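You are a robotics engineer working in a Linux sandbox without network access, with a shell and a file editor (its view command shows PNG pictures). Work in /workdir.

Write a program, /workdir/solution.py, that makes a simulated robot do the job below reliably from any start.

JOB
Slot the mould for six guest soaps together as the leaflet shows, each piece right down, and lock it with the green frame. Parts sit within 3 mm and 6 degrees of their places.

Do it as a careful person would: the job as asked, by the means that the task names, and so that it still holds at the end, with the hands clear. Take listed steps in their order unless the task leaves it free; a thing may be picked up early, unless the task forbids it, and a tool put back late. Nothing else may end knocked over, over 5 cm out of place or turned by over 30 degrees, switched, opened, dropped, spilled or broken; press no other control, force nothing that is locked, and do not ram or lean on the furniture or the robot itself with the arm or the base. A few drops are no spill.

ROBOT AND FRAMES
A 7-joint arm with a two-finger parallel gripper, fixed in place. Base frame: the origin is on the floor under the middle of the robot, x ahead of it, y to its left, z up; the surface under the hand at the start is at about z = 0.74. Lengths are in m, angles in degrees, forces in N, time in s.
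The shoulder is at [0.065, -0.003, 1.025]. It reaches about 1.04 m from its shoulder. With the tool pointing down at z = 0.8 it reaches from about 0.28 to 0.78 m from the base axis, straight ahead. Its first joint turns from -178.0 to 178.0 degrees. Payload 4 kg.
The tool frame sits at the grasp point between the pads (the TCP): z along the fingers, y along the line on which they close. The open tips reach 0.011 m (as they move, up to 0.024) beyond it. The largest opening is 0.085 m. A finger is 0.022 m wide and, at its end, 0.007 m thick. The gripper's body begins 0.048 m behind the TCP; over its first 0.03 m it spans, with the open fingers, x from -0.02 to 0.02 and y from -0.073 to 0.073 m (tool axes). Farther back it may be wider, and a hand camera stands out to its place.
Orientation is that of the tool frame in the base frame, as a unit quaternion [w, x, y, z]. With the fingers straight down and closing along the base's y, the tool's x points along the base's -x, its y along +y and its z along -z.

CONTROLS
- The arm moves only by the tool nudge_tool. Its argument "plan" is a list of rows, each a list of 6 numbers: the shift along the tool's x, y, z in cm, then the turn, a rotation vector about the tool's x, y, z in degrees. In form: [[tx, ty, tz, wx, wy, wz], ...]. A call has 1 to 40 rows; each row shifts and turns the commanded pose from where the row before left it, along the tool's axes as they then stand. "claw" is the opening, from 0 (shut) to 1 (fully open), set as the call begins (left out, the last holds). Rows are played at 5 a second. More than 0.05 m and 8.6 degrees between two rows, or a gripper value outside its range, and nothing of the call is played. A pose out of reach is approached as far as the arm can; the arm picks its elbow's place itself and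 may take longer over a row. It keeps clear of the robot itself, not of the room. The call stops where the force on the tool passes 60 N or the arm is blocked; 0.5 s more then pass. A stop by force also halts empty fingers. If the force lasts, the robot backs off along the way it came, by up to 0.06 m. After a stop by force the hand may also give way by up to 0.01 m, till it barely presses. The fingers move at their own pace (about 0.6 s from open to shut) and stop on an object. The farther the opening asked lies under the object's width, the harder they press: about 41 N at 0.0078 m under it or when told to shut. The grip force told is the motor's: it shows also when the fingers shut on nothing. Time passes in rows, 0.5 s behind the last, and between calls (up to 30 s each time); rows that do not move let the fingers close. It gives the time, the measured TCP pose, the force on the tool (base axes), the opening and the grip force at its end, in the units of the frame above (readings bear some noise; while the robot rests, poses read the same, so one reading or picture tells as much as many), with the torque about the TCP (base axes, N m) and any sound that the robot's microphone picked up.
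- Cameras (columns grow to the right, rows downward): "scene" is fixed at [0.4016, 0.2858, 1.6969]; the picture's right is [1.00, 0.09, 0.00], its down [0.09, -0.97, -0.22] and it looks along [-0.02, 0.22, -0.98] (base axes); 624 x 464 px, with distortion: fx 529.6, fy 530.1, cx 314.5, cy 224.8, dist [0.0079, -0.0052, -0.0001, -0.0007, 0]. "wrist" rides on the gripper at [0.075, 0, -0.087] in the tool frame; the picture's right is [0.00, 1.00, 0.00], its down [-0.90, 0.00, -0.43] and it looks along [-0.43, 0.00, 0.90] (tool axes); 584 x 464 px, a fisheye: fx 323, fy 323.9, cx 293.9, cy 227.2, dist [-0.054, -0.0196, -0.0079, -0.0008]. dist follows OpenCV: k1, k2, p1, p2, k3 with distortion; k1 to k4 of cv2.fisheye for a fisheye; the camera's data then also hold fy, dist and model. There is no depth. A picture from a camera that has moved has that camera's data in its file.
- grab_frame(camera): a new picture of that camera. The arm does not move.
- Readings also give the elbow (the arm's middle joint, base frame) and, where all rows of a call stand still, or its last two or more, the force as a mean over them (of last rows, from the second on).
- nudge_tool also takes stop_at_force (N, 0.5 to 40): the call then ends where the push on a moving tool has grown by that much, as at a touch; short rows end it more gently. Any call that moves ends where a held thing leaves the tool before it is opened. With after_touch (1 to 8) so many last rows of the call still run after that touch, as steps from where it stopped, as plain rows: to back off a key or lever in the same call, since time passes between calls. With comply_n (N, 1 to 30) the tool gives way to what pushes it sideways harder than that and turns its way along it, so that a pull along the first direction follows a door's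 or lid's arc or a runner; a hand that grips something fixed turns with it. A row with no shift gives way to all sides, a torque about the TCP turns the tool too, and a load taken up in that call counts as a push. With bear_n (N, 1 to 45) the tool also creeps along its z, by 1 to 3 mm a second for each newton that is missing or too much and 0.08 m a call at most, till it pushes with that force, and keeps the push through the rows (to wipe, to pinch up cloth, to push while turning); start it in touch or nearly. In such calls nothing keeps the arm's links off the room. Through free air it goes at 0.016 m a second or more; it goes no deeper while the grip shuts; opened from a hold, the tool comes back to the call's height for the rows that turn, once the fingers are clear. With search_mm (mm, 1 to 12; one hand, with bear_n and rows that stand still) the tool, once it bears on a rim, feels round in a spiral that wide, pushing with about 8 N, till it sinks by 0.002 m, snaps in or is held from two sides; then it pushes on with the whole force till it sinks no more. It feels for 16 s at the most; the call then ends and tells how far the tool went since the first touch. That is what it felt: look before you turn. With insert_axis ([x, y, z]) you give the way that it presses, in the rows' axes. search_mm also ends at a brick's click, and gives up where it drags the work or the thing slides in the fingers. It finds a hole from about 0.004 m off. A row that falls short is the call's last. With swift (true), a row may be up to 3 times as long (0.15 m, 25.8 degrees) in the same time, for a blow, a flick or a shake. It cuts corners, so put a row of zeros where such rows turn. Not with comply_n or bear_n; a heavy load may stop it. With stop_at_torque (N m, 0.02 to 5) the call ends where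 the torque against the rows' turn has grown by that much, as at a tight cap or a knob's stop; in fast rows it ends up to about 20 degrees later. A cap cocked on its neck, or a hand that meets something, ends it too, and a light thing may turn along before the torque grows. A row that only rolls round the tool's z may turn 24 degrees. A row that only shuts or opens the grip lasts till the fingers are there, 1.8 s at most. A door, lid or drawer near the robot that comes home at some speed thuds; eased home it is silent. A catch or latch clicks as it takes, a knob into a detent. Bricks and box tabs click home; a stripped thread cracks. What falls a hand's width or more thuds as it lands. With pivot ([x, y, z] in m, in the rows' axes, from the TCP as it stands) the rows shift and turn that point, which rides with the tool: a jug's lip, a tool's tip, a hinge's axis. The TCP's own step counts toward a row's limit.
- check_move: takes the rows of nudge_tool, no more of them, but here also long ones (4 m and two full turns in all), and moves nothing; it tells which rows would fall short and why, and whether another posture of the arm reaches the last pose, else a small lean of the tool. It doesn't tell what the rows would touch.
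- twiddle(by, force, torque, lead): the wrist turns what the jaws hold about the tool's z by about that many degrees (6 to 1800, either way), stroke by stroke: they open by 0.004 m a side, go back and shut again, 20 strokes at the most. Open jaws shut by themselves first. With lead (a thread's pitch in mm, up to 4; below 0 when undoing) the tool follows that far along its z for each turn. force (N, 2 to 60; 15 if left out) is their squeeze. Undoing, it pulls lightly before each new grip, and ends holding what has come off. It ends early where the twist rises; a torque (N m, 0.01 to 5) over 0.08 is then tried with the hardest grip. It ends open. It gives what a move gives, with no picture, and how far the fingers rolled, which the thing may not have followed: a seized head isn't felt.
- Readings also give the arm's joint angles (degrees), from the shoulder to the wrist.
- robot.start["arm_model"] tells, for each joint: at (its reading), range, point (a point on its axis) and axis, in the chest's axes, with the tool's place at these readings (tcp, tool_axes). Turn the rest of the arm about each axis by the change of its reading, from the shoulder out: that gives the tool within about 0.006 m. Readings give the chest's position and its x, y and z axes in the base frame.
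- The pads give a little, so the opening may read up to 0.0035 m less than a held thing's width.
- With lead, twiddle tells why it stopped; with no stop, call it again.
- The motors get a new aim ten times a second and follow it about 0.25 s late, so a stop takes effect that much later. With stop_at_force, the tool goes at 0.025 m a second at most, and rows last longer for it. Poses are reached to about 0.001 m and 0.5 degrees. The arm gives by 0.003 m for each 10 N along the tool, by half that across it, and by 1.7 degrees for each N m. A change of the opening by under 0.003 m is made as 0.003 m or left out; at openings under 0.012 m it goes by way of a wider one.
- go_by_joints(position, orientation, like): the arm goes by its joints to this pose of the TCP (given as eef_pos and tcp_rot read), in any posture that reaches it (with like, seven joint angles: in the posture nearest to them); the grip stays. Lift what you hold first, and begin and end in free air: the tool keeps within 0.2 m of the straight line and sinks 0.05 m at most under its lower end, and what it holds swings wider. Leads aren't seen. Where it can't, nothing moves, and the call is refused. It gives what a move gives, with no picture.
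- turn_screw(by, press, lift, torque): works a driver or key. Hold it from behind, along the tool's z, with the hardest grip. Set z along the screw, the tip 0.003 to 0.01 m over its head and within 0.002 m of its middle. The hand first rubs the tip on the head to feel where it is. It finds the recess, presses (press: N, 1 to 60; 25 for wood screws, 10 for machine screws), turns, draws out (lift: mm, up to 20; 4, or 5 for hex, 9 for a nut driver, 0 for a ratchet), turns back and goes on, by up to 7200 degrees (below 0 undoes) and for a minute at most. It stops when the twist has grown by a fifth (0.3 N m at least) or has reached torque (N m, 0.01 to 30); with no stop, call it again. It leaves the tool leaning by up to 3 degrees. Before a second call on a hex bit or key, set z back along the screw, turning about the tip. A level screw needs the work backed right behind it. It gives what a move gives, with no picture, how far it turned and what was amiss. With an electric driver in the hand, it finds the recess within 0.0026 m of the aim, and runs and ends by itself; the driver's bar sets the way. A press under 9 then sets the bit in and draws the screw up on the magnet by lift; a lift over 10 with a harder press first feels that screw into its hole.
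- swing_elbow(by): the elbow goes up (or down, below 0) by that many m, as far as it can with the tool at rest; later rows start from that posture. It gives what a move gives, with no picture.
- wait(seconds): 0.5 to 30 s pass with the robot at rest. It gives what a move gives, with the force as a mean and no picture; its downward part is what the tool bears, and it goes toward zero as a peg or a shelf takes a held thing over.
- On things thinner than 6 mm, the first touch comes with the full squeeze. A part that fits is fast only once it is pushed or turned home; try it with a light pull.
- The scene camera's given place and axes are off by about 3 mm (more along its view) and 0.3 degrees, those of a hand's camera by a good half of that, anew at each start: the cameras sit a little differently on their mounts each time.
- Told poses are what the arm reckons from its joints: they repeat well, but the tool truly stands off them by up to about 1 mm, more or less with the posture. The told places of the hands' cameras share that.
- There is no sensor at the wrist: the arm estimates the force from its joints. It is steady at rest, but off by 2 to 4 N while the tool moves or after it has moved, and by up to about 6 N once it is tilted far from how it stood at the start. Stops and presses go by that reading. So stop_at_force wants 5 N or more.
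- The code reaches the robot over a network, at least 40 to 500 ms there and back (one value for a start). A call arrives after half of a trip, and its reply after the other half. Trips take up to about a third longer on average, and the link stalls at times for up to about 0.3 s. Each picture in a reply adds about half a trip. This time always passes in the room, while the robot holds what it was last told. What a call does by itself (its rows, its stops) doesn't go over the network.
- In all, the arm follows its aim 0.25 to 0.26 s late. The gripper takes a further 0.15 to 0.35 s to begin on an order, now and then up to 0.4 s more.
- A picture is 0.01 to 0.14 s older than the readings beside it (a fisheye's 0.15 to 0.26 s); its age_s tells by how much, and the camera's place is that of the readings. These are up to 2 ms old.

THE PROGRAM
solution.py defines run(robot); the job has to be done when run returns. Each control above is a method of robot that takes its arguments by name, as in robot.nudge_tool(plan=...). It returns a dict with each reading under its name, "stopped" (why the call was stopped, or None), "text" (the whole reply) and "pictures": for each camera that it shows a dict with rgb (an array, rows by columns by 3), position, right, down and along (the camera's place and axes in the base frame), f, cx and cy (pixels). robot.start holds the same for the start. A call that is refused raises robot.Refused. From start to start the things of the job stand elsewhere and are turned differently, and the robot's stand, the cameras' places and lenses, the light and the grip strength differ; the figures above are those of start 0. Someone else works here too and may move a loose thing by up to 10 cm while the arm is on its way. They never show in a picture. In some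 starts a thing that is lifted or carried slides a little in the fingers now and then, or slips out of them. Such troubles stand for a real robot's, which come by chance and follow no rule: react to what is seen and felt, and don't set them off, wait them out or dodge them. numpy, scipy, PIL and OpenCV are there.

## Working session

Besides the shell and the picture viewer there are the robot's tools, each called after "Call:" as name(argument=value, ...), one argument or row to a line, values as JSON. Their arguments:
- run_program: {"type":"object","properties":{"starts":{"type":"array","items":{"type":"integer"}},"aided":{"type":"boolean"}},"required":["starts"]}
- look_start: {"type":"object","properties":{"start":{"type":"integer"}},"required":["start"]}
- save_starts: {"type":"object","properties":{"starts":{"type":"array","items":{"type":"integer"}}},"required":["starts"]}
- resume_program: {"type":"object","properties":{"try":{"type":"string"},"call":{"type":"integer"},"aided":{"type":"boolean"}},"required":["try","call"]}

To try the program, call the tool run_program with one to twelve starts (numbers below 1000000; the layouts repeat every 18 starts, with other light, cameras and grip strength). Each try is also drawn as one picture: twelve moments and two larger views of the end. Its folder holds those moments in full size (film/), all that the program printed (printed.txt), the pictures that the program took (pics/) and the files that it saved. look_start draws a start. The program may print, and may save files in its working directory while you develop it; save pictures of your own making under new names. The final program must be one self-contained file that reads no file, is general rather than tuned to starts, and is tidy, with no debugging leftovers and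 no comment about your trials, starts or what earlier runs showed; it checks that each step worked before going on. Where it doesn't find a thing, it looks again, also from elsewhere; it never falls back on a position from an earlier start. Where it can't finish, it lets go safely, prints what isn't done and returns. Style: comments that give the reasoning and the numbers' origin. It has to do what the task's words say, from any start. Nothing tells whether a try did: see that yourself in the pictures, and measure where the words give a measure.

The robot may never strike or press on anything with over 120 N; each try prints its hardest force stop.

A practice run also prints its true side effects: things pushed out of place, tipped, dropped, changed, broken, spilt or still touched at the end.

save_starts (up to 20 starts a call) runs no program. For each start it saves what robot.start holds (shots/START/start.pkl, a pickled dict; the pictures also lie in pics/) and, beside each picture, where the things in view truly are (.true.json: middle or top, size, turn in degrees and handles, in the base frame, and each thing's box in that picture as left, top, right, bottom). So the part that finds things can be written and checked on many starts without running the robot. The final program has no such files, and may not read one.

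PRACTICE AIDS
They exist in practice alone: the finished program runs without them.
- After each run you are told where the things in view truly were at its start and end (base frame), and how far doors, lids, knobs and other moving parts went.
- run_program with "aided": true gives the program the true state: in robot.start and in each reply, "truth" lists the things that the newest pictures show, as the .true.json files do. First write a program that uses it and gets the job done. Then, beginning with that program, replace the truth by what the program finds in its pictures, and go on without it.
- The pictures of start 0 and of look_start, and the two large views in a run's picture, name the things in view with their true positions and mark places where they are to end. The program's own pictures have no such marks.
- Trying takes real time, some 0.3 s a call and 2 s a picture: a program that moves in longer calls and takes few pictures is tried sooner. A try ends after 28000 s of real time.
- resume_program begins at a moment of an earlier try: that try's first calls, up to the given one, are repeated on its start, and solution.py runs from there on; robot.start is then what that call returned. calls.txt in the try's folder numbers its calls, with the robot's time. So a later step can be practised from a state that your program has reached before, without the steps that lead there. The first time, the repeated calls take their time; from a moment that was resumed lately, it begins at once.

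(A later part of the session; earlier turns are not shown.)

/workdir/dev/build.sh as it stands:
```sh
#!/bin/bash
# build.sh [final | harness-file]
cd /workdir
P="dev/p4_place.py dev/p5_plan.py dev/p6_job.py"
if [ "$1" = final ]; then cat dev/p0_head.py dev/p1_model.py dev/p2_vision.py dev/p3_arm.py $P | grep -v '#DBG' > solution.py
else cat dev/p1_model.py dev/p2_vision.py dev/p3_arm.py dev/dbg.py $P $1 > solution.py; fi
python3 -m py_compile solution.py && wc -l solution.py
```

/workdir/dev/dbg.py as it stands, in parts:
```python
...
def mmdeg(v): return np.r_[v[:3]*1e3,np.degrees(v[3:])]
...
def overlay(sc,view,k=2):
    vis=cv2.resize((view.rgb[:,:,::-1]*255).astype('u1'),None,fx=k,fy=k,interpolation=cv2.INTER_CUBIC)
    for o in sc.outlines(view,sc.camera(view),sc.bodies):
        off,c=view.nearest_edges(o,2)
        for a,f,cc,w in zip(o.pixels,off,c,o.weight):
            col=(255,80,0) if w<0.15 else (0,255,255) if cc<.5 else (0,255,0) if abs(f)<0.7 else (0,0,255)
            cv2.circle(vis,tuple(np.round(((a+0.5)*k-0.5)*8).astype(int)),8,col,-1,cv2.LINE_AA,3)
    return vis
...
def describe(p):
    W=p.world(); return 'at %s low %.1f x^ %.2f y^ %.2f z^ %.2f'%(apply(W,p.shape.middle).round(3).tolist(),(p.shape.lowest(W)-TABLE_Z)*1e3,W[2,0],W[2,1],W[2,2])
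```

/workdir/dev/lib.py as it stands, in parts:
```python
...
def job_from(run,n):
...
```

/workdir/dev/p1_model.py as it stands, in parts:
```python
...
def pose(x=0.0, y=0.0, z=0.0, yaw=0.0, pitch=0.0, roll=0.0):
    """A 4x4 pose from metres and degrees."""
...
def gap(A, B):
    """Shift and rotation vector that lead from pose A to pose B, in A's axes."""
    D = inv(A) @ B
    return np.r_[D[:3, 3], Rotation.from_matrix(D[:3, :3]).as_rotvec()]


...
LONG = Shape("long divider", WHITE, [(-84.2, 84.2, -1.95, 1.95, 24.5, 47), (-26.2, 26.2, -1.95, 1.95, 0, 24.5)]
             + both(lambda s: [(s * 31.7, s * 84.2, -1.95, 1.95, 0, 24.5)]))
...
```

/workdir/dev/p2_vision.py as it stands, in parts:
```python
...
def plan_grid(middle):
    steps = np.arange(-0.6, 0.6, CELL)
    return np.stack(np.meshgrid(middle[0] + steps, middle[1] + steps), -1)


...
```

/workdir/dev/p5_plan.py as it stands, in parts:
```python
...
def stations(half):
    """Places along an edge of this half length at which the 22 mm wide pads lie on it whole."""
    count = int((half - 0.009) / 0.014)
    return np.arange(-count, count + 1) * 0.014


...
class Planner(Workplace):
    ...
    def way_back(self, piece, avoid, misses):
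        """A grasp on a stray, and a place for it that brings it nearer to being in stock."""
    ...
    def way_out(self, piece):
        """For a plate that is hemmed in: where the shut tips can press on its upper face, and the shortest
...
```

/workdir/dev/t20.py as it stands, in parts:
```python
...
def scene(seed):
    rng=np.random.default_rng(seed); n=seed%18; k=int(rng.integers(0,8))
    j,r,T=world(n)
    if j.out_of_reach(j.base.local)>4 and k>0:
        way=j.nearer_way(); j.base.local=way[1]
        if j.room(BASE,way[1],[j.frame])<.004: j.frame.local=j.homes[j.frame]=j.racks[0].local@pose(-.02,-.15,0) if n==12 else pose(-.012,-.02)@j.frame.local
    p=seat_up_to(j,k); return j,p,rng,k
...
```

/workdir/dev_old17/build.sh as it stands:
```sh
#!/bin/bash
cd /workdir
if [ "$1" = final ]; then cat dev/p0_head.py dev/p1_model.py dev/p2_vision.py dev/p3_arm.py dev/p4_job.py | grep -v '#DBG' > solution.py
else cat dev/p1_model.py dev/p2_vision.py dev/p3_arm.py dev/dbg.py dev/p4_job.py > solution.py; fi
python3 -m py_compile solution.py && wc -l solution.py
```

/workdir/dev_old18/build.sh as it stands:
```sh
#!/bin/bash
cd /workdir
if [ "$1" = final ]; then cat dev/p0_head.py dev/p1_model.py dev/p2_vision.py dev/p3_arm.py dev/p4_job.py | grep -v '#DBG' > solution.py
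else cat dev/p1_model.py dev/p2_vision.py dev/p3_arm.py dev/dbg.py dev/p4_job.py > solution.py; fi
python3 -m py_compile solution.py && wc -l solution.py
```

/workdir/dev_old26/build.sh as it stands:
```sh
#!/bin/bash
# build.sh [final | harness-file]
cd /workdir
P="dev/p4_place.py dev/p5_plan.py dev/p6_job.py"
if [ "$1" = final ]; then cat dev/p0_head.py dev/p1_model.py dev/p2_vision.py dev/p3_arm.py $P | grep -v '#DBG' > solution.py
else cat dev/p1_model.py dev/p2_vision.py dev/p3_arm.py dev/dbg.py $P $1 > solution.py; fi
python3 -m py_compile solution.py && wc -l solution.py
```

```bash
cd /workdir; cat dev/p6_job.py
```

```text
# ---------------------------------------------------------------- the job

PADS = pose(z=0.012)            # the middle of what the shut pads cover, in the tool frame
IN_PLANE = np.array([1, 0, 1, 0, 1, 0])     # the ways in which a piece can slide between the pads
CLEAR = 3.5 * MM      # over a rim: more than the error in a held piece's height
DIP = 5 * MM          # under a rim: enough to tell a caught end from a free one although arm and pads give
# Shifts along and across (mm) at which a caught piece is tried again; the steps are smaller than the play.
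DITHER = [(0, 0), (0.3, 0.4), (0.5, -0.7), (0.5, 1.1), (1.0, 0), (-0.7, 0), (0.8, -1.4)]


class Moved(Exception):
    """The mould is not where it was last seen."""


def stance(half, offset, heights):
    """A piece's pose over its seat from its lengthwise shift, its ends' shifts across and their heights."""
    shift, *across = offset
    return pose(shift, np.mean(across), np.mean(heights), yaw=(across[0] - across[1]) / (2 * half) / DEG,
                pitch=(heights[1] - heights[0]) / (2 * half) / DEG)


class Job(Planner):
    def __init__(self, robot):
        super().__init__(robot)
        # A held piece hangs on the pinch, which lies between the pads with its z pointing down the piece.
        self.pinch, self.anchor = Body(None, PADS, HAND), PADS
        self.held, self.width, self.misses = None, 0.0, 0

    # ------------------------------------------------------------ taking and setting down

    @property
    def in_hand(self):
        return self.held.world(np.eye(4))

    def spot(self, view, piece):
        """Fit a piece that is about to be gripped; if it is not where it was last seen, look further."""
        if piece.parent is self.base or piece is self.frame:
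            thing = piece.chain()[-1]
            there = self.settle(view, thing)
            if not there:
                self.find(thing)
            return there
        before = piece.local
        self.scene.search(view, piece, spread(5, 3, 0, 0, 0, 1))
        self.scene.fit([view], {piece: IN_RACK})
        there = self.scene.match(view, [piece]) > 0.4
        say("   spot", piece.shape.name, "match %.2f" % self.scene.match(view, [piece]), mmdeg(gap(before, piece.local)), vs_truth(self, piece, view))  #DBG
        snap(self, view, "spot")  #DBG
        if not there:
            piece.local = before
            self.lose(piece)
        return there

    def close_on(self, piece, hold):
        """Look at an upright piece from just above, go down and shut the fingers; tells whether they hold it."""
        self.arm.travel(raised(piece.world() @ hold, 0.04), claw=claw(OPEN))
        if not self.spot(self.arm.look(), piece):
            return False
        grasp = piece.world() @ hold
        self.arm.move(raised(grasp, 0.03))
        self.arm.trim()
        if self.arm.move(grasp, step=0.005, stop_at_force=10):
            self.arm.grip(0)
            say("   width %.4f" % self.arm.opening, self.arm.reading["grip_force"], self.arm.reading["wrist_force"])  #DBG
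            if -3.5 * MM < self.arm.opening - FITS[piece.shape].thickness < 2 * MM:
                return True
        self.let_go()
        self.lose(piece)
        return False

    def let_go(self, opening=OPEN):
        self.arm.grip(opening)
        self.arm.move(self.arm.aim @ pose(z=-0.045), step=0.015)

    def take(self, piece, in_hand, width):
        self.seats.pop(piece, None)
        self.pinch.local = self.anchor = PADS @ pose(pitch=np.arctan2(-in_hand[0, 2], -in_hand[2, 2]) / DEG)
        piece.parent, piece.local = self.pinch, inv(self.anchor) @ in_hand
        self.held, self.arm.holding, self.width = piece, True, width

    def pick(self, piece, hold):
        if not self.close_on(piece, hold):
            return False
        # The pads square the piece up between them; within their plane it stays as it stood.
        stood = gap(self.arm.tool @ PADS, piece.world() @ hold @ PADS) * IN_PLANE
        self.take(piece, PADS @ twist(stood) @ inv(hold @ PADS), self.arm.opening)
        self.arm.move(raised(self.arm.aim, 0.025), step=0.008)
        return True

    def watch_held(self, view, slides=None):
        """Fit the held piece near its last place. Where it hangs clear, slides tells how far to look besides."""
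        piece, pinch, leeway = self.held, self.pinch, FITS[self.held.shape].leeway
        if piece.shape is SIDE:
            # If its ledge slides out from between the pads, they close up and centre it anew.
            piece.local, self.width = piece.local @ pose(y=(self.arm.opening - self.width) / 2), self.arm.opening
        pinch.local = self.anchor
        self.scene.search(view, pinch, spread(0, 0, 3, 0, 0, 0))
        self.scene.fit([view], {pinch: (leeway, self.anchor)}, radii=(3, 2, 1.5, 1.5))
        share, near = self.scene.match(view, [piece]), pinch.local
        if slides is None: say("   held %.2f" % share, mmdeg(gap(self.anchor, near)), vs_truth(self, piece, view))  #DBG
        if slides is not None:
            # Half way to the pads' end is the middle of the places at which they could still hold it.
            pinch.local = self.anchor @ pose(z=0.01)
            for scale in (1, 0.4):
                self.scene.search(view, pinch, slides * scale)
            self.scene.fit([view], {pinch: (leeway + slides * [0.15, 0, 1, 0, 1, 0], self.anchor)}, radii=(3, 2, 1.5, 1.5))
            far = self.scene.match(view, [piece])  #DBG
            if self.scene.match(view, [piece]) < share + 0.1:
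                pinch.local = near
            slid = gap(self.anchor, pinch.local) * IN_PLANE
            say("   held %.2f %.2f" % (share, far), mmdeg(gap(self.anchor, pinch.local)), "w %.4f" % self.arm.opening, vs_truth(self, piece, view), "SLID" * int(np.linalg.norm(slid[:3]) > 2.5 * MM))  #DBG
            if (np.abs(slid) > spread(1.5, 1.5, 1.5, 1, 1, 1)).any():
                pinch.local, piece.local = pinch.local @ inv(twist(slid)), twist(slid) @ piece.local

    def set_down(self, place, opening=OPEN):
        """Lower the held piece to a place and let go; if it is caught on a rack's rail, try a little aside."""
        piece = self.held
        if not self.arm.reach_round(raised(place @ inv(self.in_hand), 0.04)):
            raise Unfinished(f"a {piece.shape.name} could not be carried back")
        if place[2, 2] > 0.9:
            view = self.arm.look()
            self.watch_held(view, spread(5, 0, 14, 0, 8, 0))
            snap(self, view, "set down")  #DBG
        for across, turn in ((0, 0), (0.8, 0), (-0.8, 0), (0, 0.6), (0, -0.6), (1.6, 0), (-1.6, 0), (0, 0)):
            goal = place @ pose(y=across * MM, yaw=turn) @ inv(self.in_hand)
            self.arm.move(raised(goal, 0.018), step=0.008, stop_at_force=10)
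            self.arm.trim()
            self.arm.move(raised(goal, -MM), step=0.003, stop_at_force=6)
            say("   set down", across, turn, mmdeg(gap(goal, self.arm.tool)), "%.1f" % ((self.arm.tool[2, 3] - goal[2, 3]) * 1e3), self.arm.reading["wrist_force"])  #DBG
            # The rails are 12 mm high.
            if self.arm.tool[2, 3] < goal[2, 3] + 6 * MM:
                break
        self.unhand()
        self.let_go(opening)

    def unhand(self):
        """The held piece is about to leave the hand, or has left it: a look will have to tell where it is."""
        self.lose(self.held)
        self.held, self.arm.holding = None, False

    def put_back(self):
        say("PUT BACK")  #DBG
        self.set_down(min((self.homes[self.held] @ pose(yaw=turn) for turn in (0, 180)),
                          key=lambda place: self.strain(raised(place @ inv(self.in_hand), 0.04))))

    # ------------------------------------------------------------ putting things right

    def stand_up(self, side):
        """Set a tipped side upright by shutting the fingers on it where it should stand."""
        say("STAND UP")  #DBG
        hold = self.easiest_hold(side)
        self.arm.travel(raised(self.base.local @ self.seats[side] @ hold, 0.04), claw=0.5)
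        if self.spot(self.arm.look(), side) and self.tipped(side):
            if self.arm.move(self.base.local @ self.seats[side] @ hold, step=0.005, stop_at_force=10):
                self.arm.grip(0)
                side.local = self.seats[side]
            self.let_go()
            self.settle(self.arm.look(), self.base)

    def take_out(self):
        """Undo the latest step, which stands in the way of an earlier one."""
        piece = max(self.seats, key=lambda p: ORDER.index(p.shape))
        say("TAKE OUT", piece.shape.name)  #DBG
        if self.pick(piece, self.easiest_hold(piece)):
            self.arm.move(raised(self.arm.aim, 0.03), step=0.008)
            self.put_back()

    def rescue(self, piece, avoid=()):
        """Take a stray one step back towards its home; tells whether there was a way to."""
        grasp, place = self.way_back(piece, list(avoid), self.misses)
        if grasp is None:
            return False
        say("RESCUE", piece.shape.name, "opening %.0f cost %.1f" % (grasp.opening * 1e3, grasp.cost), "tilt %.0f" % angle((piece.local @ grasp.entry)[:3, 2], [0, 0, -1]), "to", place[:3, 3].round(3).tolist(), "up %.2f" % place[2, 2], "clock", self.arm.reading["clock"])  #DBG
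        if self.arm.reach_round(piece.local @ grasp.entry @ pose(z=-0.035), claw=claw(grasp.opening)):
            view = self.arm.look()
            before = piece.local  #DBG
            self.scene.fit([view], {piece: spread(0.7, 0.7, 0.7, 0.3, 0.3, 0.3)}, radii=(4, 3, 2, 1.5))
            say("   before grasp %.2f" % self.scene.match(view, [piece], (0, 2)), mmdeg(gap(before, piece.local)))  #DBG
            snap(self, view, "grasp")  #DBG
            self.arm.move(piece.local @ grasp.entry @ pose(z=-0.027))
            self.arm.trim()
            self.arm.move(piece.local @ grasp.entry, step=0.003, stop_at_force=8)
            say("   at grasp", mmdeg(gap(piece.local @ grasp.entry, self.arm.tool)), self.arm.reading["wrist_force"])  #DBG
            snap(self, self.arm.look(), "entry")  #DBG
            if within(piece.local @ grasp.entry, self.arm.tool, spread(5, 5, 5, 5, 5, 5)):
                shut = piece.local @ grasp.shut
                self.arm.move(shut, step=0.003, stop_at_force=8)
                self.arm.grip(0)
                say("   width %.4f" % self.arm.opening, self.arm.reading["wrist_force"])  #DBG
                self.take(piece, inv(grasp.squared), grasp.width)
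                lifted = self.arm.move(raised(shut, 0.04), step=0.005, stop_at_force=20)
                say("   lifted", lifted, "width %.4f" % self.arm.opening)  #DBG
                snap(self, self.arm.look(), "lifted")  #DBG
                # A side is 5 mm thinner below its ledge, and the pads give by up to 3.5 mm.
                if lifted and -9 * MM < self.arm.opening - grasp.width < 3 * MM:
                    self.set_down(place, grasp.opening)
                    self.misses = 0
                    return True
                self.arm.move(shut, step=0.005, stop_at_force=8)
                self.unhand()
            self.let_go(grasp.opening)
        if piece not in self.missing:
            self.lose(piece)
        self.misses += 1
        return True

    def slide(self, piece):
        """Press on a stray that is hemmed in and slide it out; tells whether there was a way to."""
        press, shift = self.way_out(piece)
        if press is None:
            return False
        say("SLIDE", piece.shape.name, shift[:2, 3] * 1e3, "tilt %.0f" % angle(press[:3, 2], [0, 0, -1]), "clock", self.arm.reading["clock"])  #DBG
        if self.arm.reach_round(raised(press, 0.03), claw=0):
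            self.arm.move(raised(press, -MM), step=0.003, stop_at_force=6)
            say("   at press", mmdeg(gap(press, self.arm.tool)), self.arm.reading["wrist_force"])  #DBG
            snap(self, self.arm.look(), "press")  #DBG
            if self.arm.tool[2, 3] < press[2, 3] + 6 * MM:
                # The force reading errs by up to 4 N in motion, so 8 N are sure to keep the tips down.
                self.arm.move(shift @ self.arm.aim, step=0.004, bear_n=8)
                say("   slid", (self.arm.tool - press)[:3, 3] * 1e3, self.arm.reading["wrist_force"])  #DBG
                piece.local, self.arm.aim = shift @ piece.local, self.arm.tool
                snap(self, self.arm.look(), "slid")  #DBG
            self.arm.move(raised(self.arm.aim, 0.04), step=0.01)
            self.arm.trim()
        self.lose(piece)
        self.misses = 0
        return True

    def clear_up(self):
        """Get at a stray, the uppermost first; if need be, by moving the frame or undoing a step."""
        strays = sorted(self.strays, key=lambda p: -apply(p.local, p.shape.middle)[2])
        ways = (self.rescue, self.slide) if self.misses < 3 else (self.slide, self.rescue)
        if any(way(stray) for way, stray in product(ways, strays)):
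            return
        stray = strays[0]
        to_frame, to_base = (self.room(stray.shape, stray.local, [b]) for b in (self.frame, self.base))
        loose = self.frame not in strays and self.frame not in self.seats
        if loose and 0 < to_frame < 0.08 and self.rescue(self.frame, avoid=[Body(FRAME, self.frame.local)]):
            return
        if to_base > 0.03 or not self.seats or self.frame in strays:
            raise Unfinished(f"a {stray.shape.name} lies where the hand cannot take it")
        self.take_out()
        self.lose(stray)

    def bring_near(self):
        """Draw the mould in by a side till every seat is within reach; the frame may have to make way first."""
        way = self.nearer_way()
        say("BRING NEAR", (way[1] - self.base.local)[:2, 3] * 1e3, "room to frame %.3f" % min(self.room(BASE, place, [self.frame]) for place in way))  #DBG
        if min(self.room(BASE, place, [self.frame]) for place in way) < 4 * MM:
            if self.rescue(self.frame, avoid=[Body(BASE, place) for place in way]):
                return
        side = min(self.sides(), key=lambda p: apart(p.world()[:3, 3], self.arm.shoulder))
        if self.close_on(side, self.easiest_hold(side)):
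            start = self.arm.tool
            self.arm.move(pose(*(way[1] - self.base.local)[:2, 3]) @ self.arm.aim, step=0.005, stop_at_force=20)
            self.base.local = pose(*(self.arm.tool - start)[:2, 3]) @ self.base.local
            self.let_go()
            if not self.settle(self.arm.look(), self.base, turn=5):
                self.find(self.base)

    # ------------------------------------------------------------ fitting

    def drift(self, piece, seat):
        """How far the parts that receive the piece stand off their places: x and y at its two ends."""
        fit = FITS[piece.shape]
        if fit.guide is None:
            return np.zeros((2, 2))
        guides = [p for p in self.seats if p.shape is fit.guide]
        drifts = []
        for mark in apply(seat, fit.marks):
            guide = min(guides, key=lambda p: apart(self.seats[p][:3, 3], mark))
            drifts.append(apply(inv(seat) @ guide.local @ inv(self.seats[guide]), mark)[:2])
        drifts = np.reshape(drifts - fit.marks[:, :2], (2, -1, 2)).mean(1)
        drifts[:, 1] += (drifts[:, 1] - drifts[:, 1].mean()) * (fit.half / fit.marks[0, 0] - 1)
        return drifts

    def insert(self, piece, seat):
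        """Lower the held piece into its seat; tells whether it got there.

        Nothing is chamfered and the play is under a millimetre, about the arm's own step. So the piece
        goes in one end first, that end shifted clear of its wall; then it is shifted back to bring the
        other end clear, and levelled. Each of these steps is a light touch that a picture checks. If the
        piece was caught on a rim, it is lifted out and tried again a little to one side.
        """
        fit = FITS[piece.shape]
        # The end that the camera sees best goes first.
        lead_end = pose(yaw=0 if (inv(self.in_hand) @ CAMERA)[0, 3] > 0 else 180)
        seat = seat @ lead_end
        tips = np.array([[fit.half, 0, 0], [-fit.half, 0, 0]])

        def tool_at(heights, offset=(0, 0, 0), by=slice(None)):
            offset = np.r_[rest[by].mean(), self.drift(piece, seat)[:, 1]] + offset
            return self.base.local @ seat @ stance(fit.half, offset, heights) @ lead_end @ inv(self.in_hand)

        def ends_seen(clear=False):
            view = self.arm.look()
            self.watch_held(view, spread(3, 0, 12, 0, 3, 0) if clear else None)
            if not self.settle(view, self.base, reach=4, turn=1.5, least=0.5 if clear else 0.2):
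                raise Moved
            ends = apply(inv(self.base.local @ seat) @ piece.world(view.tool) @ lead_end, tips) - tips
            ends[:, :2] -= self.drift(piece, seat)
            say("      seen x", ends[:, 0] * 1e3, "y", ends[:, 1] * 1e3, "z", ends[:, 2] * 1e3, "F", self.arm.reading["wrist_force"], "drift", self.drift(piece, seat).T.ravel() * 1e3)  #DBG
            return ends

        rim = fit.rims[0]
        low, high = rim - DIP, rim + CLEAR
        # Each stage: the lengthwise shift, the ends that come down on a rim, their heights before and after.
        stages = [(-fit.lead, [0], (high, high + DIP + CLEAR), (low, high)), (fit.lead, [1], (low, high), (low, low))]
        stages += [(0, [0, 1], (r + CLEAR,) * 2, (r - DIP,) * 2) for r in fit.rims[1:]]
        rest = self.drift(piece, seat)[:, 0]
        # The first look is from above the mould's 63 mm, in case someone has moved it.
        self.arm.travel(tool_at((max(rim + 0.025, 0.07 - seat[2, 3]),) * 2), pivot=self.in_hand)
        ends_seen(clear=True)
        fails, sense = [0] * len(stages), [1] * len(stages)
        n, aside = 0, np.zeros(2)
        while n < len(stages):
            if max(fails) == len(DITHER) or any(map(self.tipped, self.sides())):
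                return False
            shift, entering, before, after = stages[n]
            along, across = np.multiply(DITHER[fails[n]], MM)
            # The second end is tried round the line on which the first went in.
            aside = aside * (n == 1) + across * sense[n] * np.array([n != 1, 1])
            offset = np.r_[shift + along * (np.sign(shift) or 1), aside]
            upthrust = self.arm.upthrust
            self.arm.move(tool_at(before, offset, entering), step=0.004, stop_at_force=12)
            if n == 0:
                self.arm.trim()
                ends_seen()
                rest, upthrust = self.drift(piece, seat)[:, 0], self.arm.upthrust
            free = self.arm.move(tool_at(after, offset, entering), step=0.002, stop_at_force=8)
            say("PECK", piece.shape.name, n, fails, offset * 1e3)  #DBG
            ends = ends_seen()
            # At rest, the force reading wanders by about 2 N from one small move to the next.
            entered = free and self.arm.upthrust < upthrust + 2.8 and (ends[:, 2] < np.add(after, 0.45 * DIP)).all()
            if entered and n == 1 and fit.guide is SIDE and piece is not self.frame:
                # An end that missed its groove is not caught: it pushes the light side out by the 2.15 mm
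                # that it should reach into the groove, and would tip it further down.
                self.arm.move(tool_at((rim - 0.012,) * 2), step=0.003, stop_at_force=8)
                ends_seen()
                say("      pushed", (self.drift(piece, seat)[:, 0] - rest) * [1e3, -1e3])  #DBG
                entered = ((self.drift(piece, seat)[:, 0] - rest) * [1, -1]).max() < 1.2 * MM
            if entered:
                n += 1
                continue
            say("   FAILED", free, "%.1f" % (self.arm.upthrust - upthrust))  #DBG
            if fails[n] == 0:
                sense[n] = -np.sign(ends[entering, 1].mean())
            fails[n], n = fails[n] + 1, 0
            self.arm.move(raised(self.arm.aim, tool_at((rim + 0.02,) * 2)[2, 3] - self.arm.aim[2, 3]), step=0.005)
            ends_seen(clear=True)
        self.arm.move(tool_at((min(after[0], fit.release + 5 * MM),) * 2), step=0.004, stop_at_force=12)
        self.arm.move(tool_at((fit.release,) * 2), step=0.002, stop_at_force=12)
        say("HOME", piece.shape.name)  #DBG
        return (ends_seen()[:, 2] < max(fit.release, 0) + 3 * MM).all()

    def place(self, piece, seat):
        """Try a few times to get the held piece into its seat; tells whether it is there."""
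        for _ in range(3):
            if any(map(self.tipped, self.sides())):
                break
            try:
                if self.insert(piece, seat):
                    return True
            except Moved:
                say("MOVED")  #DBG
                self.find(self.base)
                if self.seat_strain(piece.shape, self.base.local @ seat, inv(self.in_hand)) > 8:
                    break
        return False

    def fit_next(self, shape):
        piece, hold, seat = self.plan(shape)
        if not self.pick(piece, hold):
            return
        if not self.place(piece, seat):
            return self.put_back()
        piece.local, piece.parent = level(inv(self.base.local) @ piece.world(self.arm.tool), seat[2, 3]), self.base
        self.seats[piece], self.held = seat, None
        self.let_go()
        # A second picture, from 6 cm aside, tells the piece's height.
        above, here = self.arm.look(), self.arm.aim
        inward = np.sign((inv(here) @ self.base.local)[1, 3] or 1)
        self.arm.travel(raised(here, TABLE_Z + 0.15 - here[2, 3]) @ pose(y=0.06 * inward))
        self.audit([above, self.arm.look()], fresh=piece)

    # ------------------------------------------------------------ the whole

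    def step(self):
        """Do the most urgent thing: first whatever has gone wrong, then the leaflet's next step."""
        due = next(shape for shape in ORDER if self.free_seats(shape))
        if self.missing and self.locate():
            if self.seats and not self.missing:
                self.audit(self.look_round(self.base.local))
        elif self.strays:
            self.clear_up()
        elif self.missing:
            raise Unfinished(f"the {self.missing[0].shape.name} has gone astray and was not found")
        elif any(ORDER.index(piece.shape) > ORDER.index(due) for piece in self.seats):
            self.take_out()
        elif any(map(self.tipped, self.sides())):
            self.stand_up(next(filter(self.tipped, self.sides())))
        elif self.seats and self.out_of_reach(self.base.local) > 4:
            self.bring_near()
        else:
            self.fit_next(due)

    def prepare(self):
        self.arm.straighten()
        self.arm.grip(OPEN)
        self.calibrate()
        self.find(self.frame)
        for rack in self.racks:
            self.take_stock(rack)

    def assemble(self):
        # Eight steps do it if nothing goes wrong, and a fallen piece takes about six more.
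        for _ in range(60):
            if len(self.seats) == len(self.pieces):
                return
            try:
                self.step()
            except Dropped:
                say("DROPPED", self.arm.reading["stopped"], self.arm.reading["eef_pos"], self.arm.reading["clock"])  #DBG
                self.unhand()
        raise Unfinished("too many tries have failed")

    def withdraw(self):
        """Set down gently whatever is still held, and take the hand clear."""
        if self.held is not None:
            self.arm.holding = False
            self.arm.travel(raised(self.homes[self.held] @ inv(self.in_hand), 0.04))
            self.arm.move(raised(self.arm.aim, -0.041), step=0.003, stop_at_force=6)
            self.let_go(max(OPEN, self.arm.opening + 0.01))
        self.arm.move(self.arm.aloft(self.arm.aim))


def run(robot):
    job = Job(robot)
    try:
        job.prepare()
        job.assemble()
    except (Unfinished, robot.Refused) as reason:
        left = ", ".join(piece.shape.name for piece in job.pieces if piece not in job.seats)
        print(f"Not done: {reason}. Not in the mould: {left}.")
    job.withdraw()
```

```bash
cd /workdir; cat dev/t27.py; echo ------; cat dev/lib.py; echo ------; cat dev/h_common.py; echo ------; cat dev/h3.py; echo -----; cat dev/dbg.py
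```

```text
exec(open('/workdir/dev/lib.py').read())
j,v=job_from('029_start17',26); p=j.scene.bodies[-1]; j.strays=[p]
j.homes[p]=pose(0.428,0.478,0.746,45)
L=next(b for b in j.pieces if b.shape is LONG)
print(describe(p)); print(describe(L))
gs=list(j.workable(p,p.local,sorted(top_grasps(SIDE),key=lambda g:g.cost)))
print(len(gs))
for g in gs[:12]: print(round(g.cost,1),g.opening,mmdeg(gap(g.squared,g.entry)).round(),mmdeg(gap(g.entry,g.shut)).round(),g.squared[:3,3]*1e3)
------
import sys,time
for f in ('p1_model','p2_vision','p3_arm','dbg','p4_place','p5_plan','p6_job'): exec(compile(open(f'/workdir/dev/{f}.py').read(),f,'exec'))
class R:
    Refused=Exception
def world(n):
    r=R(); r.start=pickle.load(open(f'/workdir/shots/{n}/start.pkl','rb')); j=Job(r)
    T=json.load(open(glob.glob(f'/workdir/shots/{n}/pics/*scene.true.json')[0]))
    T=T if isinstance(T,list) else T['things']
    g=lambda name:[t for t in T if t['name']==name]
    b=g('mould base')[0]; j.base.local=pose(*b['centre'][:2],.74,b['yaw'])
    f=g('clamping frame')[0]; j.frame.local=pose(*f['centre'][:2],.74,f['yaw'])
    l=np.array(g('long divider')[0]['centre'][:2]); ss=sorted([np.array(t['centre'][:2]) for t in g('mould side')],key=lambda c:np.linalg.norm(c-l))
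    d=l-ss[0]; yaw=np.degrees(np.arctan2(d[1],d[0]))-90
    j.racks[0].local=pose(*l,.74,yaw)@pose(y=-.044)
    e=np.mean([t['centre'][:2] for t in g('mould end')],0); s=np.mean([t['centre'][:2] for t in g('short divider')],0); d=s-e
    j.racks[1].local=pose(*(e+s)/2,.74,np.degrees(np.arctan2(d[1],d[0]))-90)
    for p in j.pieces[:-1]: p.local,p.parent=p.world(),None
    j.homes={p:p.local for p in j.pieces}
    return j,r,T
def seat_up_to(j,k):
    """seat the first k pieces in leaflet order"""
    todo=sorted(j.pieces,key=lambda p:ORDER.index(p.shape))
    for p in todo[:k]:
        s=j.free_seats(p.shape)[0][0]; j.seats[p]=s; p.local,p.parent=s,j.base
    return todo[k] if k<8 else None
def snapfile(run,n): return (glob.glob(f'/workdir/runs/{run}/snap{n:03d}.pkl')+glob.glob(f'/workdir/runs/{run}/*/snap{n:03d}.pkl'))[0]
def job_from(run,n):
    sc,v=unsnap(snapfile(run,n)); j,_,_=world(int(run.split('start')[1])%18)
    j.scene=sc; b=sc.bodies; j.base=b[0]; j.racks=b[1:3]; old=j.pieces; j.pieces=b[3:]; j.frame=next((p for p in b if p.shape is FRAME),None)
    j.homes={p:next(o.local for o in old if o.shape is p.shape) for p in j.pieces}
    for p in j.pieces:
        if p.parent is j.base:
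            cands=[s@pose(yaw=a) for k,ss in STEPS if k is p.shape for s in ss for a in (0,180)]
            j.seats[p]=min(cands,key=lambda s:np.linalg.norm(gap(s,p.local)*[1,1,1,.1,.1,.1]))
        if p.parent is HAND: j.held=p
    return j,v
def sheet(ims,cols,name='a'):
    while len(ims)%cols: ims.append(ims[0]*0)
    cv2.imwrite(f'/workdir/pics/{name}.png',np.vstack([np.hstack(ims[i:i+cols]) for i in range(0,len(ims),cols)]))
def evid(t):
    e=t.evidence; return cv2.resize(np.uint8(np.dstack([np.clip(-e,0,1)*120,np.clip(e,0,1)*255,np.clip(e,0,1)*255])),None,fx=2,fy=2,interpolation=0)
------


def fling(job, piece, seat, share, rng):
    """test only: let the piece go on its way to the seat"""
    arm = job.arm
    goal = job.base.local @ seat @ inv(job.in_hand)
    here = arm.aim
    way = goal[:2, 3] - here[:2, 3]
    turn = wrap(heading(goal) - heading(here)) * min(share, 1)
    T = pose(*(here[:2, 3] + way * min(share, 1) - here[:2, 3])) @ pose(*here[:2, 3]) @ pose(yaw=turn) @ pose(*-here[:2, 3]) @ here
    z = TRAVEL_Z if share <= 1 else goal[2, 3] + FITS[piece.shape].rims[0] + 0.03
    u = np.r_[way / np.linalg.norm(way), 0] * (share <= 1)
    arm.travel(pose(*-u * 0.045) @ raised(T, z - T[2, 3]))
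    arm.holding = False
    arm.move(pose(*u * 0.09) @ arm.aim, step=0.03, claw=0.35)
    arm.grip(0)
    say("#### FLUNG", piece.shape.name, "share %.2f" % share, arm.reading["clock"])
------

def run(robot):
    job = Job(robot)
    first = abs(robot.start["pictures"]["scene"]["f"] - F0) < 0.01
    rng = np.random.default_rng(int(first))
    todo = {1: ("base", 0.07, 0), 2: ("fling", 0.25, 0), 5: ("base", 0.02, 10), 7: ("frame", 0.08, 0)} if first else \
           {0: ("fling", 0.15, 0), 3: ("base", 0.09, 0), 6: ("base", 0.008, 0), 7: ("base", 0.05, 15)}
    place, pick, way_back, way_out = job.place, job.pick, job.way_back, job.way_out
    force = [0]
    def shove(body, d, turn):
        x, y = job.arm.shoulder[:2] - body.local[:2, 3]
        u = pose(yaw=np.arctan2(y, x) / DEG + rng.uniform(-60, 60))[:2, 0] * d
        body.local = pose(*u) @ body.local @ pose(yaw=turn)
        say("#### SHOVED", body.shape.name, u * 1e3, turn, job.arm.reading["clock"])
    def placed(piece, seat):
        what, a, b = todo.get(len(job.seats), (None, 0, 0))
        if what == "base":
            todo.pop(len(job.seats)); shove(job.base, a, b)
        if what == "fling":
            todo.pop(len(job.seats)); fling(job, piece, seat, a, rng); force[0] = 1
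            raise Dropped
        return place(piece, seat)
    def picked(piece, hold):
        what, a, b = todo.get(len(job.seats), (None, 0, 0))
        if what == "frame":
            todo.pop(len(job.seats)); shove(job.frame, a, b)
        return pick(piece, hold)
    def back(piece, avoid):
        return (None, None) if force[0] and abs(piece.local[2, 1]) > 0.6 else way_back(piece, avoid)
    def out(piece):
        force[0] = 0
        press, shift = way_out(piece)
        if press is not None:
            for k in (4, 3, 2):
                s = pose(*shift[:2, 3] * k)
                if np.linalg.norm(s[:2, 3]) < 0.06 and job.clear(piece.shape, raised(s @ piece.local, MM), job.others(piece), -MM):
                    return press, s
        return press, shift
    job.place, job.pick, job.way_back, job.way_out = placed, picked, back, out
    try:
        job.prepare()
        job.assemble()
        say("#### DONE", job.arm.reading["clock"])
    except (Unfinished, robot.Refused) as reason:
        say("#### NOT DONE", reason)
    job.withdraw()
-----
import json,pickle,glob,os
np.set_printoptions(suppress=True,precision=2,linewidth=160)
def mmdeg(v): return np.r_[v[:3]*1e3,np.degrees(v[3:])]
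def load_view(path,opening=0.085):
    d=json.load(open(path[:-4]+'.json')); d={k:(np.array(v) if isinstance(v,list) else v) for k,v in d.items()}
    d['rgb']=cv2.imread(path)[:,:,::-1]; return View(d,camera_pose(d),opening)
def overlay(sc,view,k=2):
    vis=cv2.resize((view.rgb[:,:,::-1]*255).astype('u1'),None,fx=k,fy=k,interpolation=cv2.INTER_CUBIC)
    for o in sc.outlines(view,sc.camera(view),sc.bodies):
        off,c=view.nearest_edges(o,2)
        for a,f,cc,w in zip(o.pixels,off,c,o.weight):
            col=(255,80,0) if w<0.15 else (0,255,255) if cc<.5 else (0,255,0) if abs(f)<0.7 else (0,0,255)
            cv2.circle(vis,tuple(np.round(((a+0.5)*k-0.5)*8).astype(int)),8,col,-1,cv2.LINE_AA,3)
    return vis
def say(*a): print(*a)
SNAP=[0]
def snap(job,view,tag):
    SNAP[0]+=1
    d=dict(lens={k:v for k,v in view.lens.items()},opening=view.opening,told=view.told,mount=job.scene.mount,tag=tag,truth=getattr(view,'truth',None),
           bodies=[(b.shape.name,b.world(np.eye(4)) if b.held() else b.local,None if b.parent is None else 'hand' if b.held() else job.scene.bodies.index(b.parent)) for b in job.scene.bodies])
    d['lens']['rgb']=cv2.imencode('.png',np.asarray(view.lens['rgb']))[1].tobytes()
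    pickle.dump(d,open('snap%03d.pkl'%SNAP[0],'wb')); print('      [snap %d]'%SNAP[0],end=' ')
def unsnap(path):
    d=pickle.load(open(path,'rb')); d['lens']['rgb']=cv2.imdecode(np.frombuffer(d['lens']['rgb'],'u1'),1)
    sc=Scene(); sc.mount=d['mount']; sh={s.name:s for s in (BASE,SIDE,END,SHORT,LONG,FRAME,LONG_RACK,SHORT_RACK)}
    sc.bodies=[Body(sh[n],l) for n,l,p in d['bodies']]
    for b,(n,l,p) in zip(sc.bodies,d['bodies']): b.parent=None if p is None else HAND if p=='hand' else sc.bodies[p]
    v=View(d['lens'],d['told'] if 'told' in d else camera_pose(d['lens']),d['opening'])
    if 'seat' in d: v.tool=v.told@inv(d['seat'])
    v.truth=d.get('truth')
    return sc,v
LANDED=False
NAMES={'base':'mould base','side':'mould side','end':'mould end','frame':'clamping frame'}
def vs_truth(job,piece,view):
    t=getattr(view,'truth',None)
    if not t: return ''
    W=piece.world(view.tool); c=apply(W,(piece.shape.low+piece.shape.high)/2)
    ts=[x for x in t if x['name']==NAMES.get(piece.shape.name,piece.shape.name)]
    if not ts: return 'T:none'
    x=min(ts,key=lambda x:np.linalg.norm(np.array(x['centre'])-c))
    return 'T:%s tilt %s'%(np.round(W[:3,:3].T@(np.array(x['centre'])-c)*1e3,1),x.get('tilt'))

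def describe(p):
    W=p.world(); return 'at %s low %.1f x^ %.2f y^ %.2f z^ %.2f'%(apply(W,p.shape.middle).round(3).tolist(),(p.shape.lowest(W)-TABLE_Z)*1e3,W[2,0],W[2,1],W[2,2])
```

```bash
cd /workdir; cat dev/t21.py; nproc; dev/build.sh
```

```text
exec(open('/workdir/dev/t20.py').read().split("if __name__")[0])
res=pickle.load(open('/tmp/drops.pkl','rb'))
def fake_table(j):
    def f():
        grid=plan_grid(j.base.local[:2,3]); R=inv(j.racks[0].local); R2=j.racks[0].local
        # work area: table edge 0.14 before the long rack's middle, leaflet 0.2 behind; nothing else
        rad=(j.base.local[:2,3]-j.arm.shoulder[:2]); ax=R2[:2,0]*np.sign(R2[:2,0]@rad)
        d=(grid-R2[:2,3])@ax
        return grid,np.uint8(np.clip(np.minimum(d+.15,.22-d)*1e3,0,99))
    return f
def route_of(j,p):
    g,place=j.way_back(p,[],0)
    if g is not None:
        if p.shape is FRAME: return 'frame'
        return 'rack' if place[2,2]>.95 and abs(place[2,3]-.746)<.002 else 'shelf' if p.shape.lowest(place)>.756 else 'table'
    if j.way_out(p)[0] is not None: return 'slide'
def ev(r):
    seed,out,u=r; j,p,k,strays=restore(seed,out); j.clearances=fake_table(j); t=time.process_time(); log=[]
    d='%s k%d u%.2f n%d %s'%(p.shape.name,k,u,len(strays),describe(p))
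    for s in list(strays):
        seat=next((q for q in chain(*j.free_seats(s.shape)) if j.sits(s,q)),None)
        if seat is not None: j.seats[s]=seat; s.local,s.parent=inv(j.base.local)@s.local,j.base; strays.remove(s); log.append('seated')
        elif s.shape is FRAME and within(level(s.local,TABLE_Z),s.local,spread(1,1,2,2,2,1)) or any(within(j.homes[s]@pose(yaw=a),s.local,spread(20,3,2.5,12,2,3)) for a in (0,180)): strays.remove(s); log.append('stock')
    while strays:
        for s in sorted(strays,key=lambda p:-apply(p.local,p.shape.middle)[2]):
            r=route_of(j,s)
            if r: log.append(r); s.local=j.homes[s]; strays.remove(s); break
        else:
            s=strays[0]
            if j.frame not in strays and 'park' not in log and j.room(s.shape,s.local,[j.frame])<.08:
                log.append('park'); j.frame.local=j.homes[j.frame]=pose(-.3,.5,.74); continue
            if not j.seats or j.room(s.shape,s.local,[j.base])>.03: log.append('none'); d+=' || '+strays[0].shape.name+' '+describe(strays[0]); break
            s=max(j.seats,key=lambda p:ORDER.index(p.shape)); j.seats.pop(s); s.local,s.parent=j.homes[s],None; log.append('out')
    return seed,log,d,time.process_time()-t
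if __name__=='__main__':
    sel=[int(a) for a in sys.argv[1:]]
    R=Pool(2).map(ev,[r for r in res if not sel or r[0] in sel],1)
    from collections import Counter
    print(Counter(x for r in R for x in r[1]),'max time %.1f'%max(r[3] for r in R))
    print(Counter('none' if 'none' in r[1] else 'out' if 'out' in r[1] else 'ok' for r in R))
    for r in R:
        if 'none' in r[1] or 'out' in r[1] or sel: print(r[0],r[2],' '.join(r[1]),'%.0fs'%r[3])
    pickle.dump(R,open('/tmp/routes.pkl','wb'))
2
2032 solution.py
```

```bash
cd /workdir; cat > dev/t28.py <<'E'
exec(open('/workdir/dev/lib.py').read())
j,v=job_from('029_start17',26); p=j.scene.bodies[-1]; j.strays=[p]
j.homes[p]=pose(0.428,0.478,0.746,45)
L=next(b for b in j.pieces if b.shape is LONG)
print(describe(p)); print(describe(L))
def fake_table(j):
    def f():
        grid=plan_grid(j.base.local[:2,3]); R2=j.racks[0].local
        rad=(j.base.local[:2,3]-j.arm.shoulder[:2]); ax=R2[:2,0]*np.sign(R2[:2,0]@rad)
        d=(grid-R2[:2,3])@ax
        return grid,np.uint8(np.clip(np.minimum(d+.15,.22-d)*1e3,0,99))
    return f
j.clearances=fake_table(j)
t=time.time(); g,place=j.way_back(p,[],0); print(time.time()-t)
print(g and (g.cost,g.opening,g.width,g.squared[:3,3]*1e3,g.squared[:3,2], (p.local@g.entry)[:3,2]), place)
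print(j.way_out(p))
cv2.imwrite('/workdir/pics/a.png',overlay(j.scene,v))
E
python3 dev/t28.py
```

```text
at [0.453, 0.457, 0.774] low 6.0 x^ -0.00 y^ -0.36 z^ 0.93
at [0.46, 0.447, 0.769] low 5.5 x^ -0.00 y^ 0.00 z^ 1.00
   grasps []
   grasps []
   grasps []
8.235347032546997
None None
(None, None)
```

View /workdir/pics/a.png

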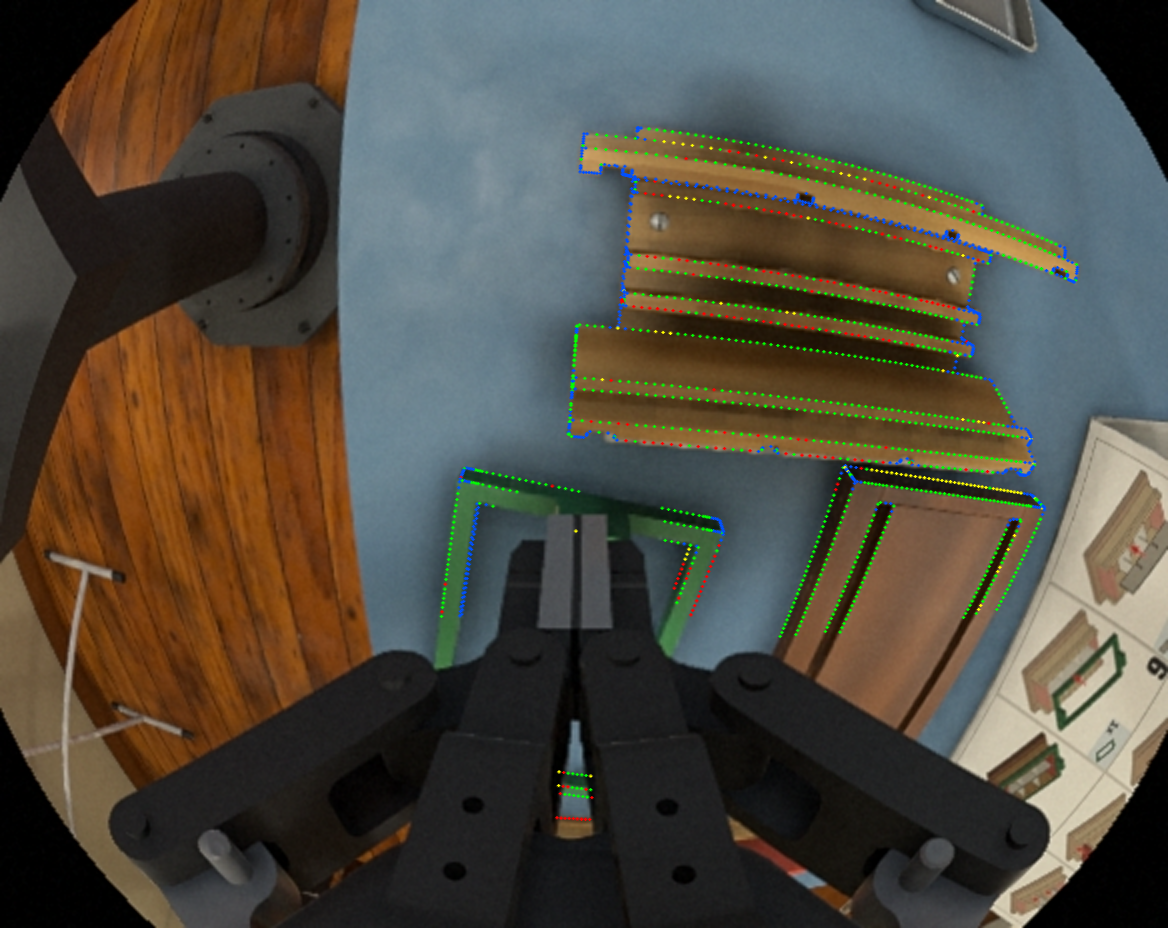

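```bash
cd /workdir; cp -r dev dev_old30; python3 - <<'E'
p='/workdir/dev/p5_plan.py'; s=open(p).read()
old='''    """Places along an edge of this half length at which the 22 mm wide pads lie on it whole."""
    count = int((half - 0.009) / 0.014)
    return np.arange(-count, count + 1) * 0.014
'''
new='''    """Places along an edge of this half length at which the 22 mm wide pads lie on it whole, and its two
    ends, which may be all that stands out of a heap."""
    count = int((half - 0.009) / 0.014)
    return np.r_[-half, np.arange(-count, count + 1) * 0.014, half]
'''
assert old in s; open(p,'w').write(s.replace(old,new))
E
python3 dev/t28.py; python3 - <<'E'
exec(open('/workdir/dev/lib.py').read())
j,v=job_from('029_start17',26); p=j.scene.bodies[-1]
L=next(b for b in j.pieces if b.shape is LONG)
print(mmdeg(gap(p.local,L.local)))
E
```

```text
at [0.453, 0.457, 0.774] low 6.0 x^ -0.00 y^ -0.36 z^ 0.93
at [0.46, 0.447, 0.769] low 5.5 x^ -0.00 y^ 0.00 z^ 1.00
   grasps [ 9.98  9.98  9.98 11.48 11.98 11.48 11.98 11.98 11.98 12.98 12.98 13.48 13.98 13.98 13.98 13.98 15.48 15.48 15.48 15.48]
3.5055952072143555
(np.float64(9.98), 0.026, np.float64(0.0128), array([99.8 , -2.52, 53.78]), array([ 0., -0., -1.]), array([-0.25,  0.25, -0.93])) [[ 0.71 -0.71  0.    0.43]
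 [ 0.71  0.71  0.    0.48]
 [ 0.    0.    1.    0.75]
 [ 0.    0.    0.    1.  ]]
(None, None)
[ 2.44 18.6   5.25 21.08  0.07  0.06]
```

```bash
cd /workdir; python3 - <<'E'
import pickle
R=pickle.load(open('/tmp/routes_old.pkl','rb'))
hard=[r[0] for r in R if 'none' in r[1] or 'out' in r[1] or 'slide' in r[1] or 'table' in r[1] or 'park' in r[1]]
print(len(hard),hard)
import random; random.seed(1)
rest=random.sample([r[0] for r in R if r[0] not in hard],30)
open('/tmp/seeds.txt','w').write(' '.join(map(str,hard[:50]+rest)))
E
(python3 dev/t21.py $(cat /tmp/seeds.txt) > /tmp/t21.log 2>&1 &) ; cat dev/p0_head.py dev/p1_model.py dev/p2_vision.py dev/p3_arm.py dev/p4_place.py dev/p5_plan.py dev/p6_job.py | grep -v '#DBG' > /tmp/final.py; awk 'length>120 {print FILENAME": "FNR": "$0}' /tmp/final.py
```

```text
2 [17, 21]
/tmp/final.py: 218:     return Shape("hand", None, [(-20, 20, -45, 45, -65, -48), (-45, 45, -47, 47, -300, -65), (45, 100, -25, 25, -120, -70)]
/tmp/final.py: 315:         centre, angles = np.array([self.lens["cx"], self.lens["cy"]]), np.linspace(0, 62 if self.on_hand else 45, 99) * DEG
/tmp/final.py: 680:         turns = turns[parents] @ Rotation.from_rotvec(rng.normal(size=(count, 3)) * [40, 20, 20] * DEG * vigour).as_matrix()
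/tmp/final.py: 1193:             piece.local = next((place for place in lifts if self.clear(piece.shape, place, self.others(piece), -0.4 * MM)),
/tmp/final.py: 1292:         grasps.append(Grasp(abs(along) * 100 + abs(lean) / 10 - over - room / 5, hold, hold, hold, width + room * MM, width))
/tmp/final.py: 1303:         grasps.append(Grasp(10 + abs(along) * 50 + abs(skew) / 10, *[line @ pose(roll=skew) @ tool] * 2, line @ tool, OPEN, width))
/tmp/final.py: 1455:             corners = apply(other.world(), np.array(list(product(*zip(other.shape.low - berth, other.shape.high + berth)))))
/tmp/final.py: 1464:         return (pose(*spot) @ turned for _, spot, turned in sorted(options, key=lambda o: o[0]) if self.easily_reached(spot))
/tmp/final.py: 1634:             self.scene.fit([view], {pinch: (leeway + slides * [0.15, 0, 1, 0, 1, 0], self.anchor)}, radii=(3, 2, 1.5, 1.5))Traceback (most recent call last):
  File "<stdin>", line 6, in <module>
    raise ValueError("Sample larger than population or is negative")
ValueError: Sample larger than population or is negative
cat: /tmp/seeds.txt: No such file or directory
```

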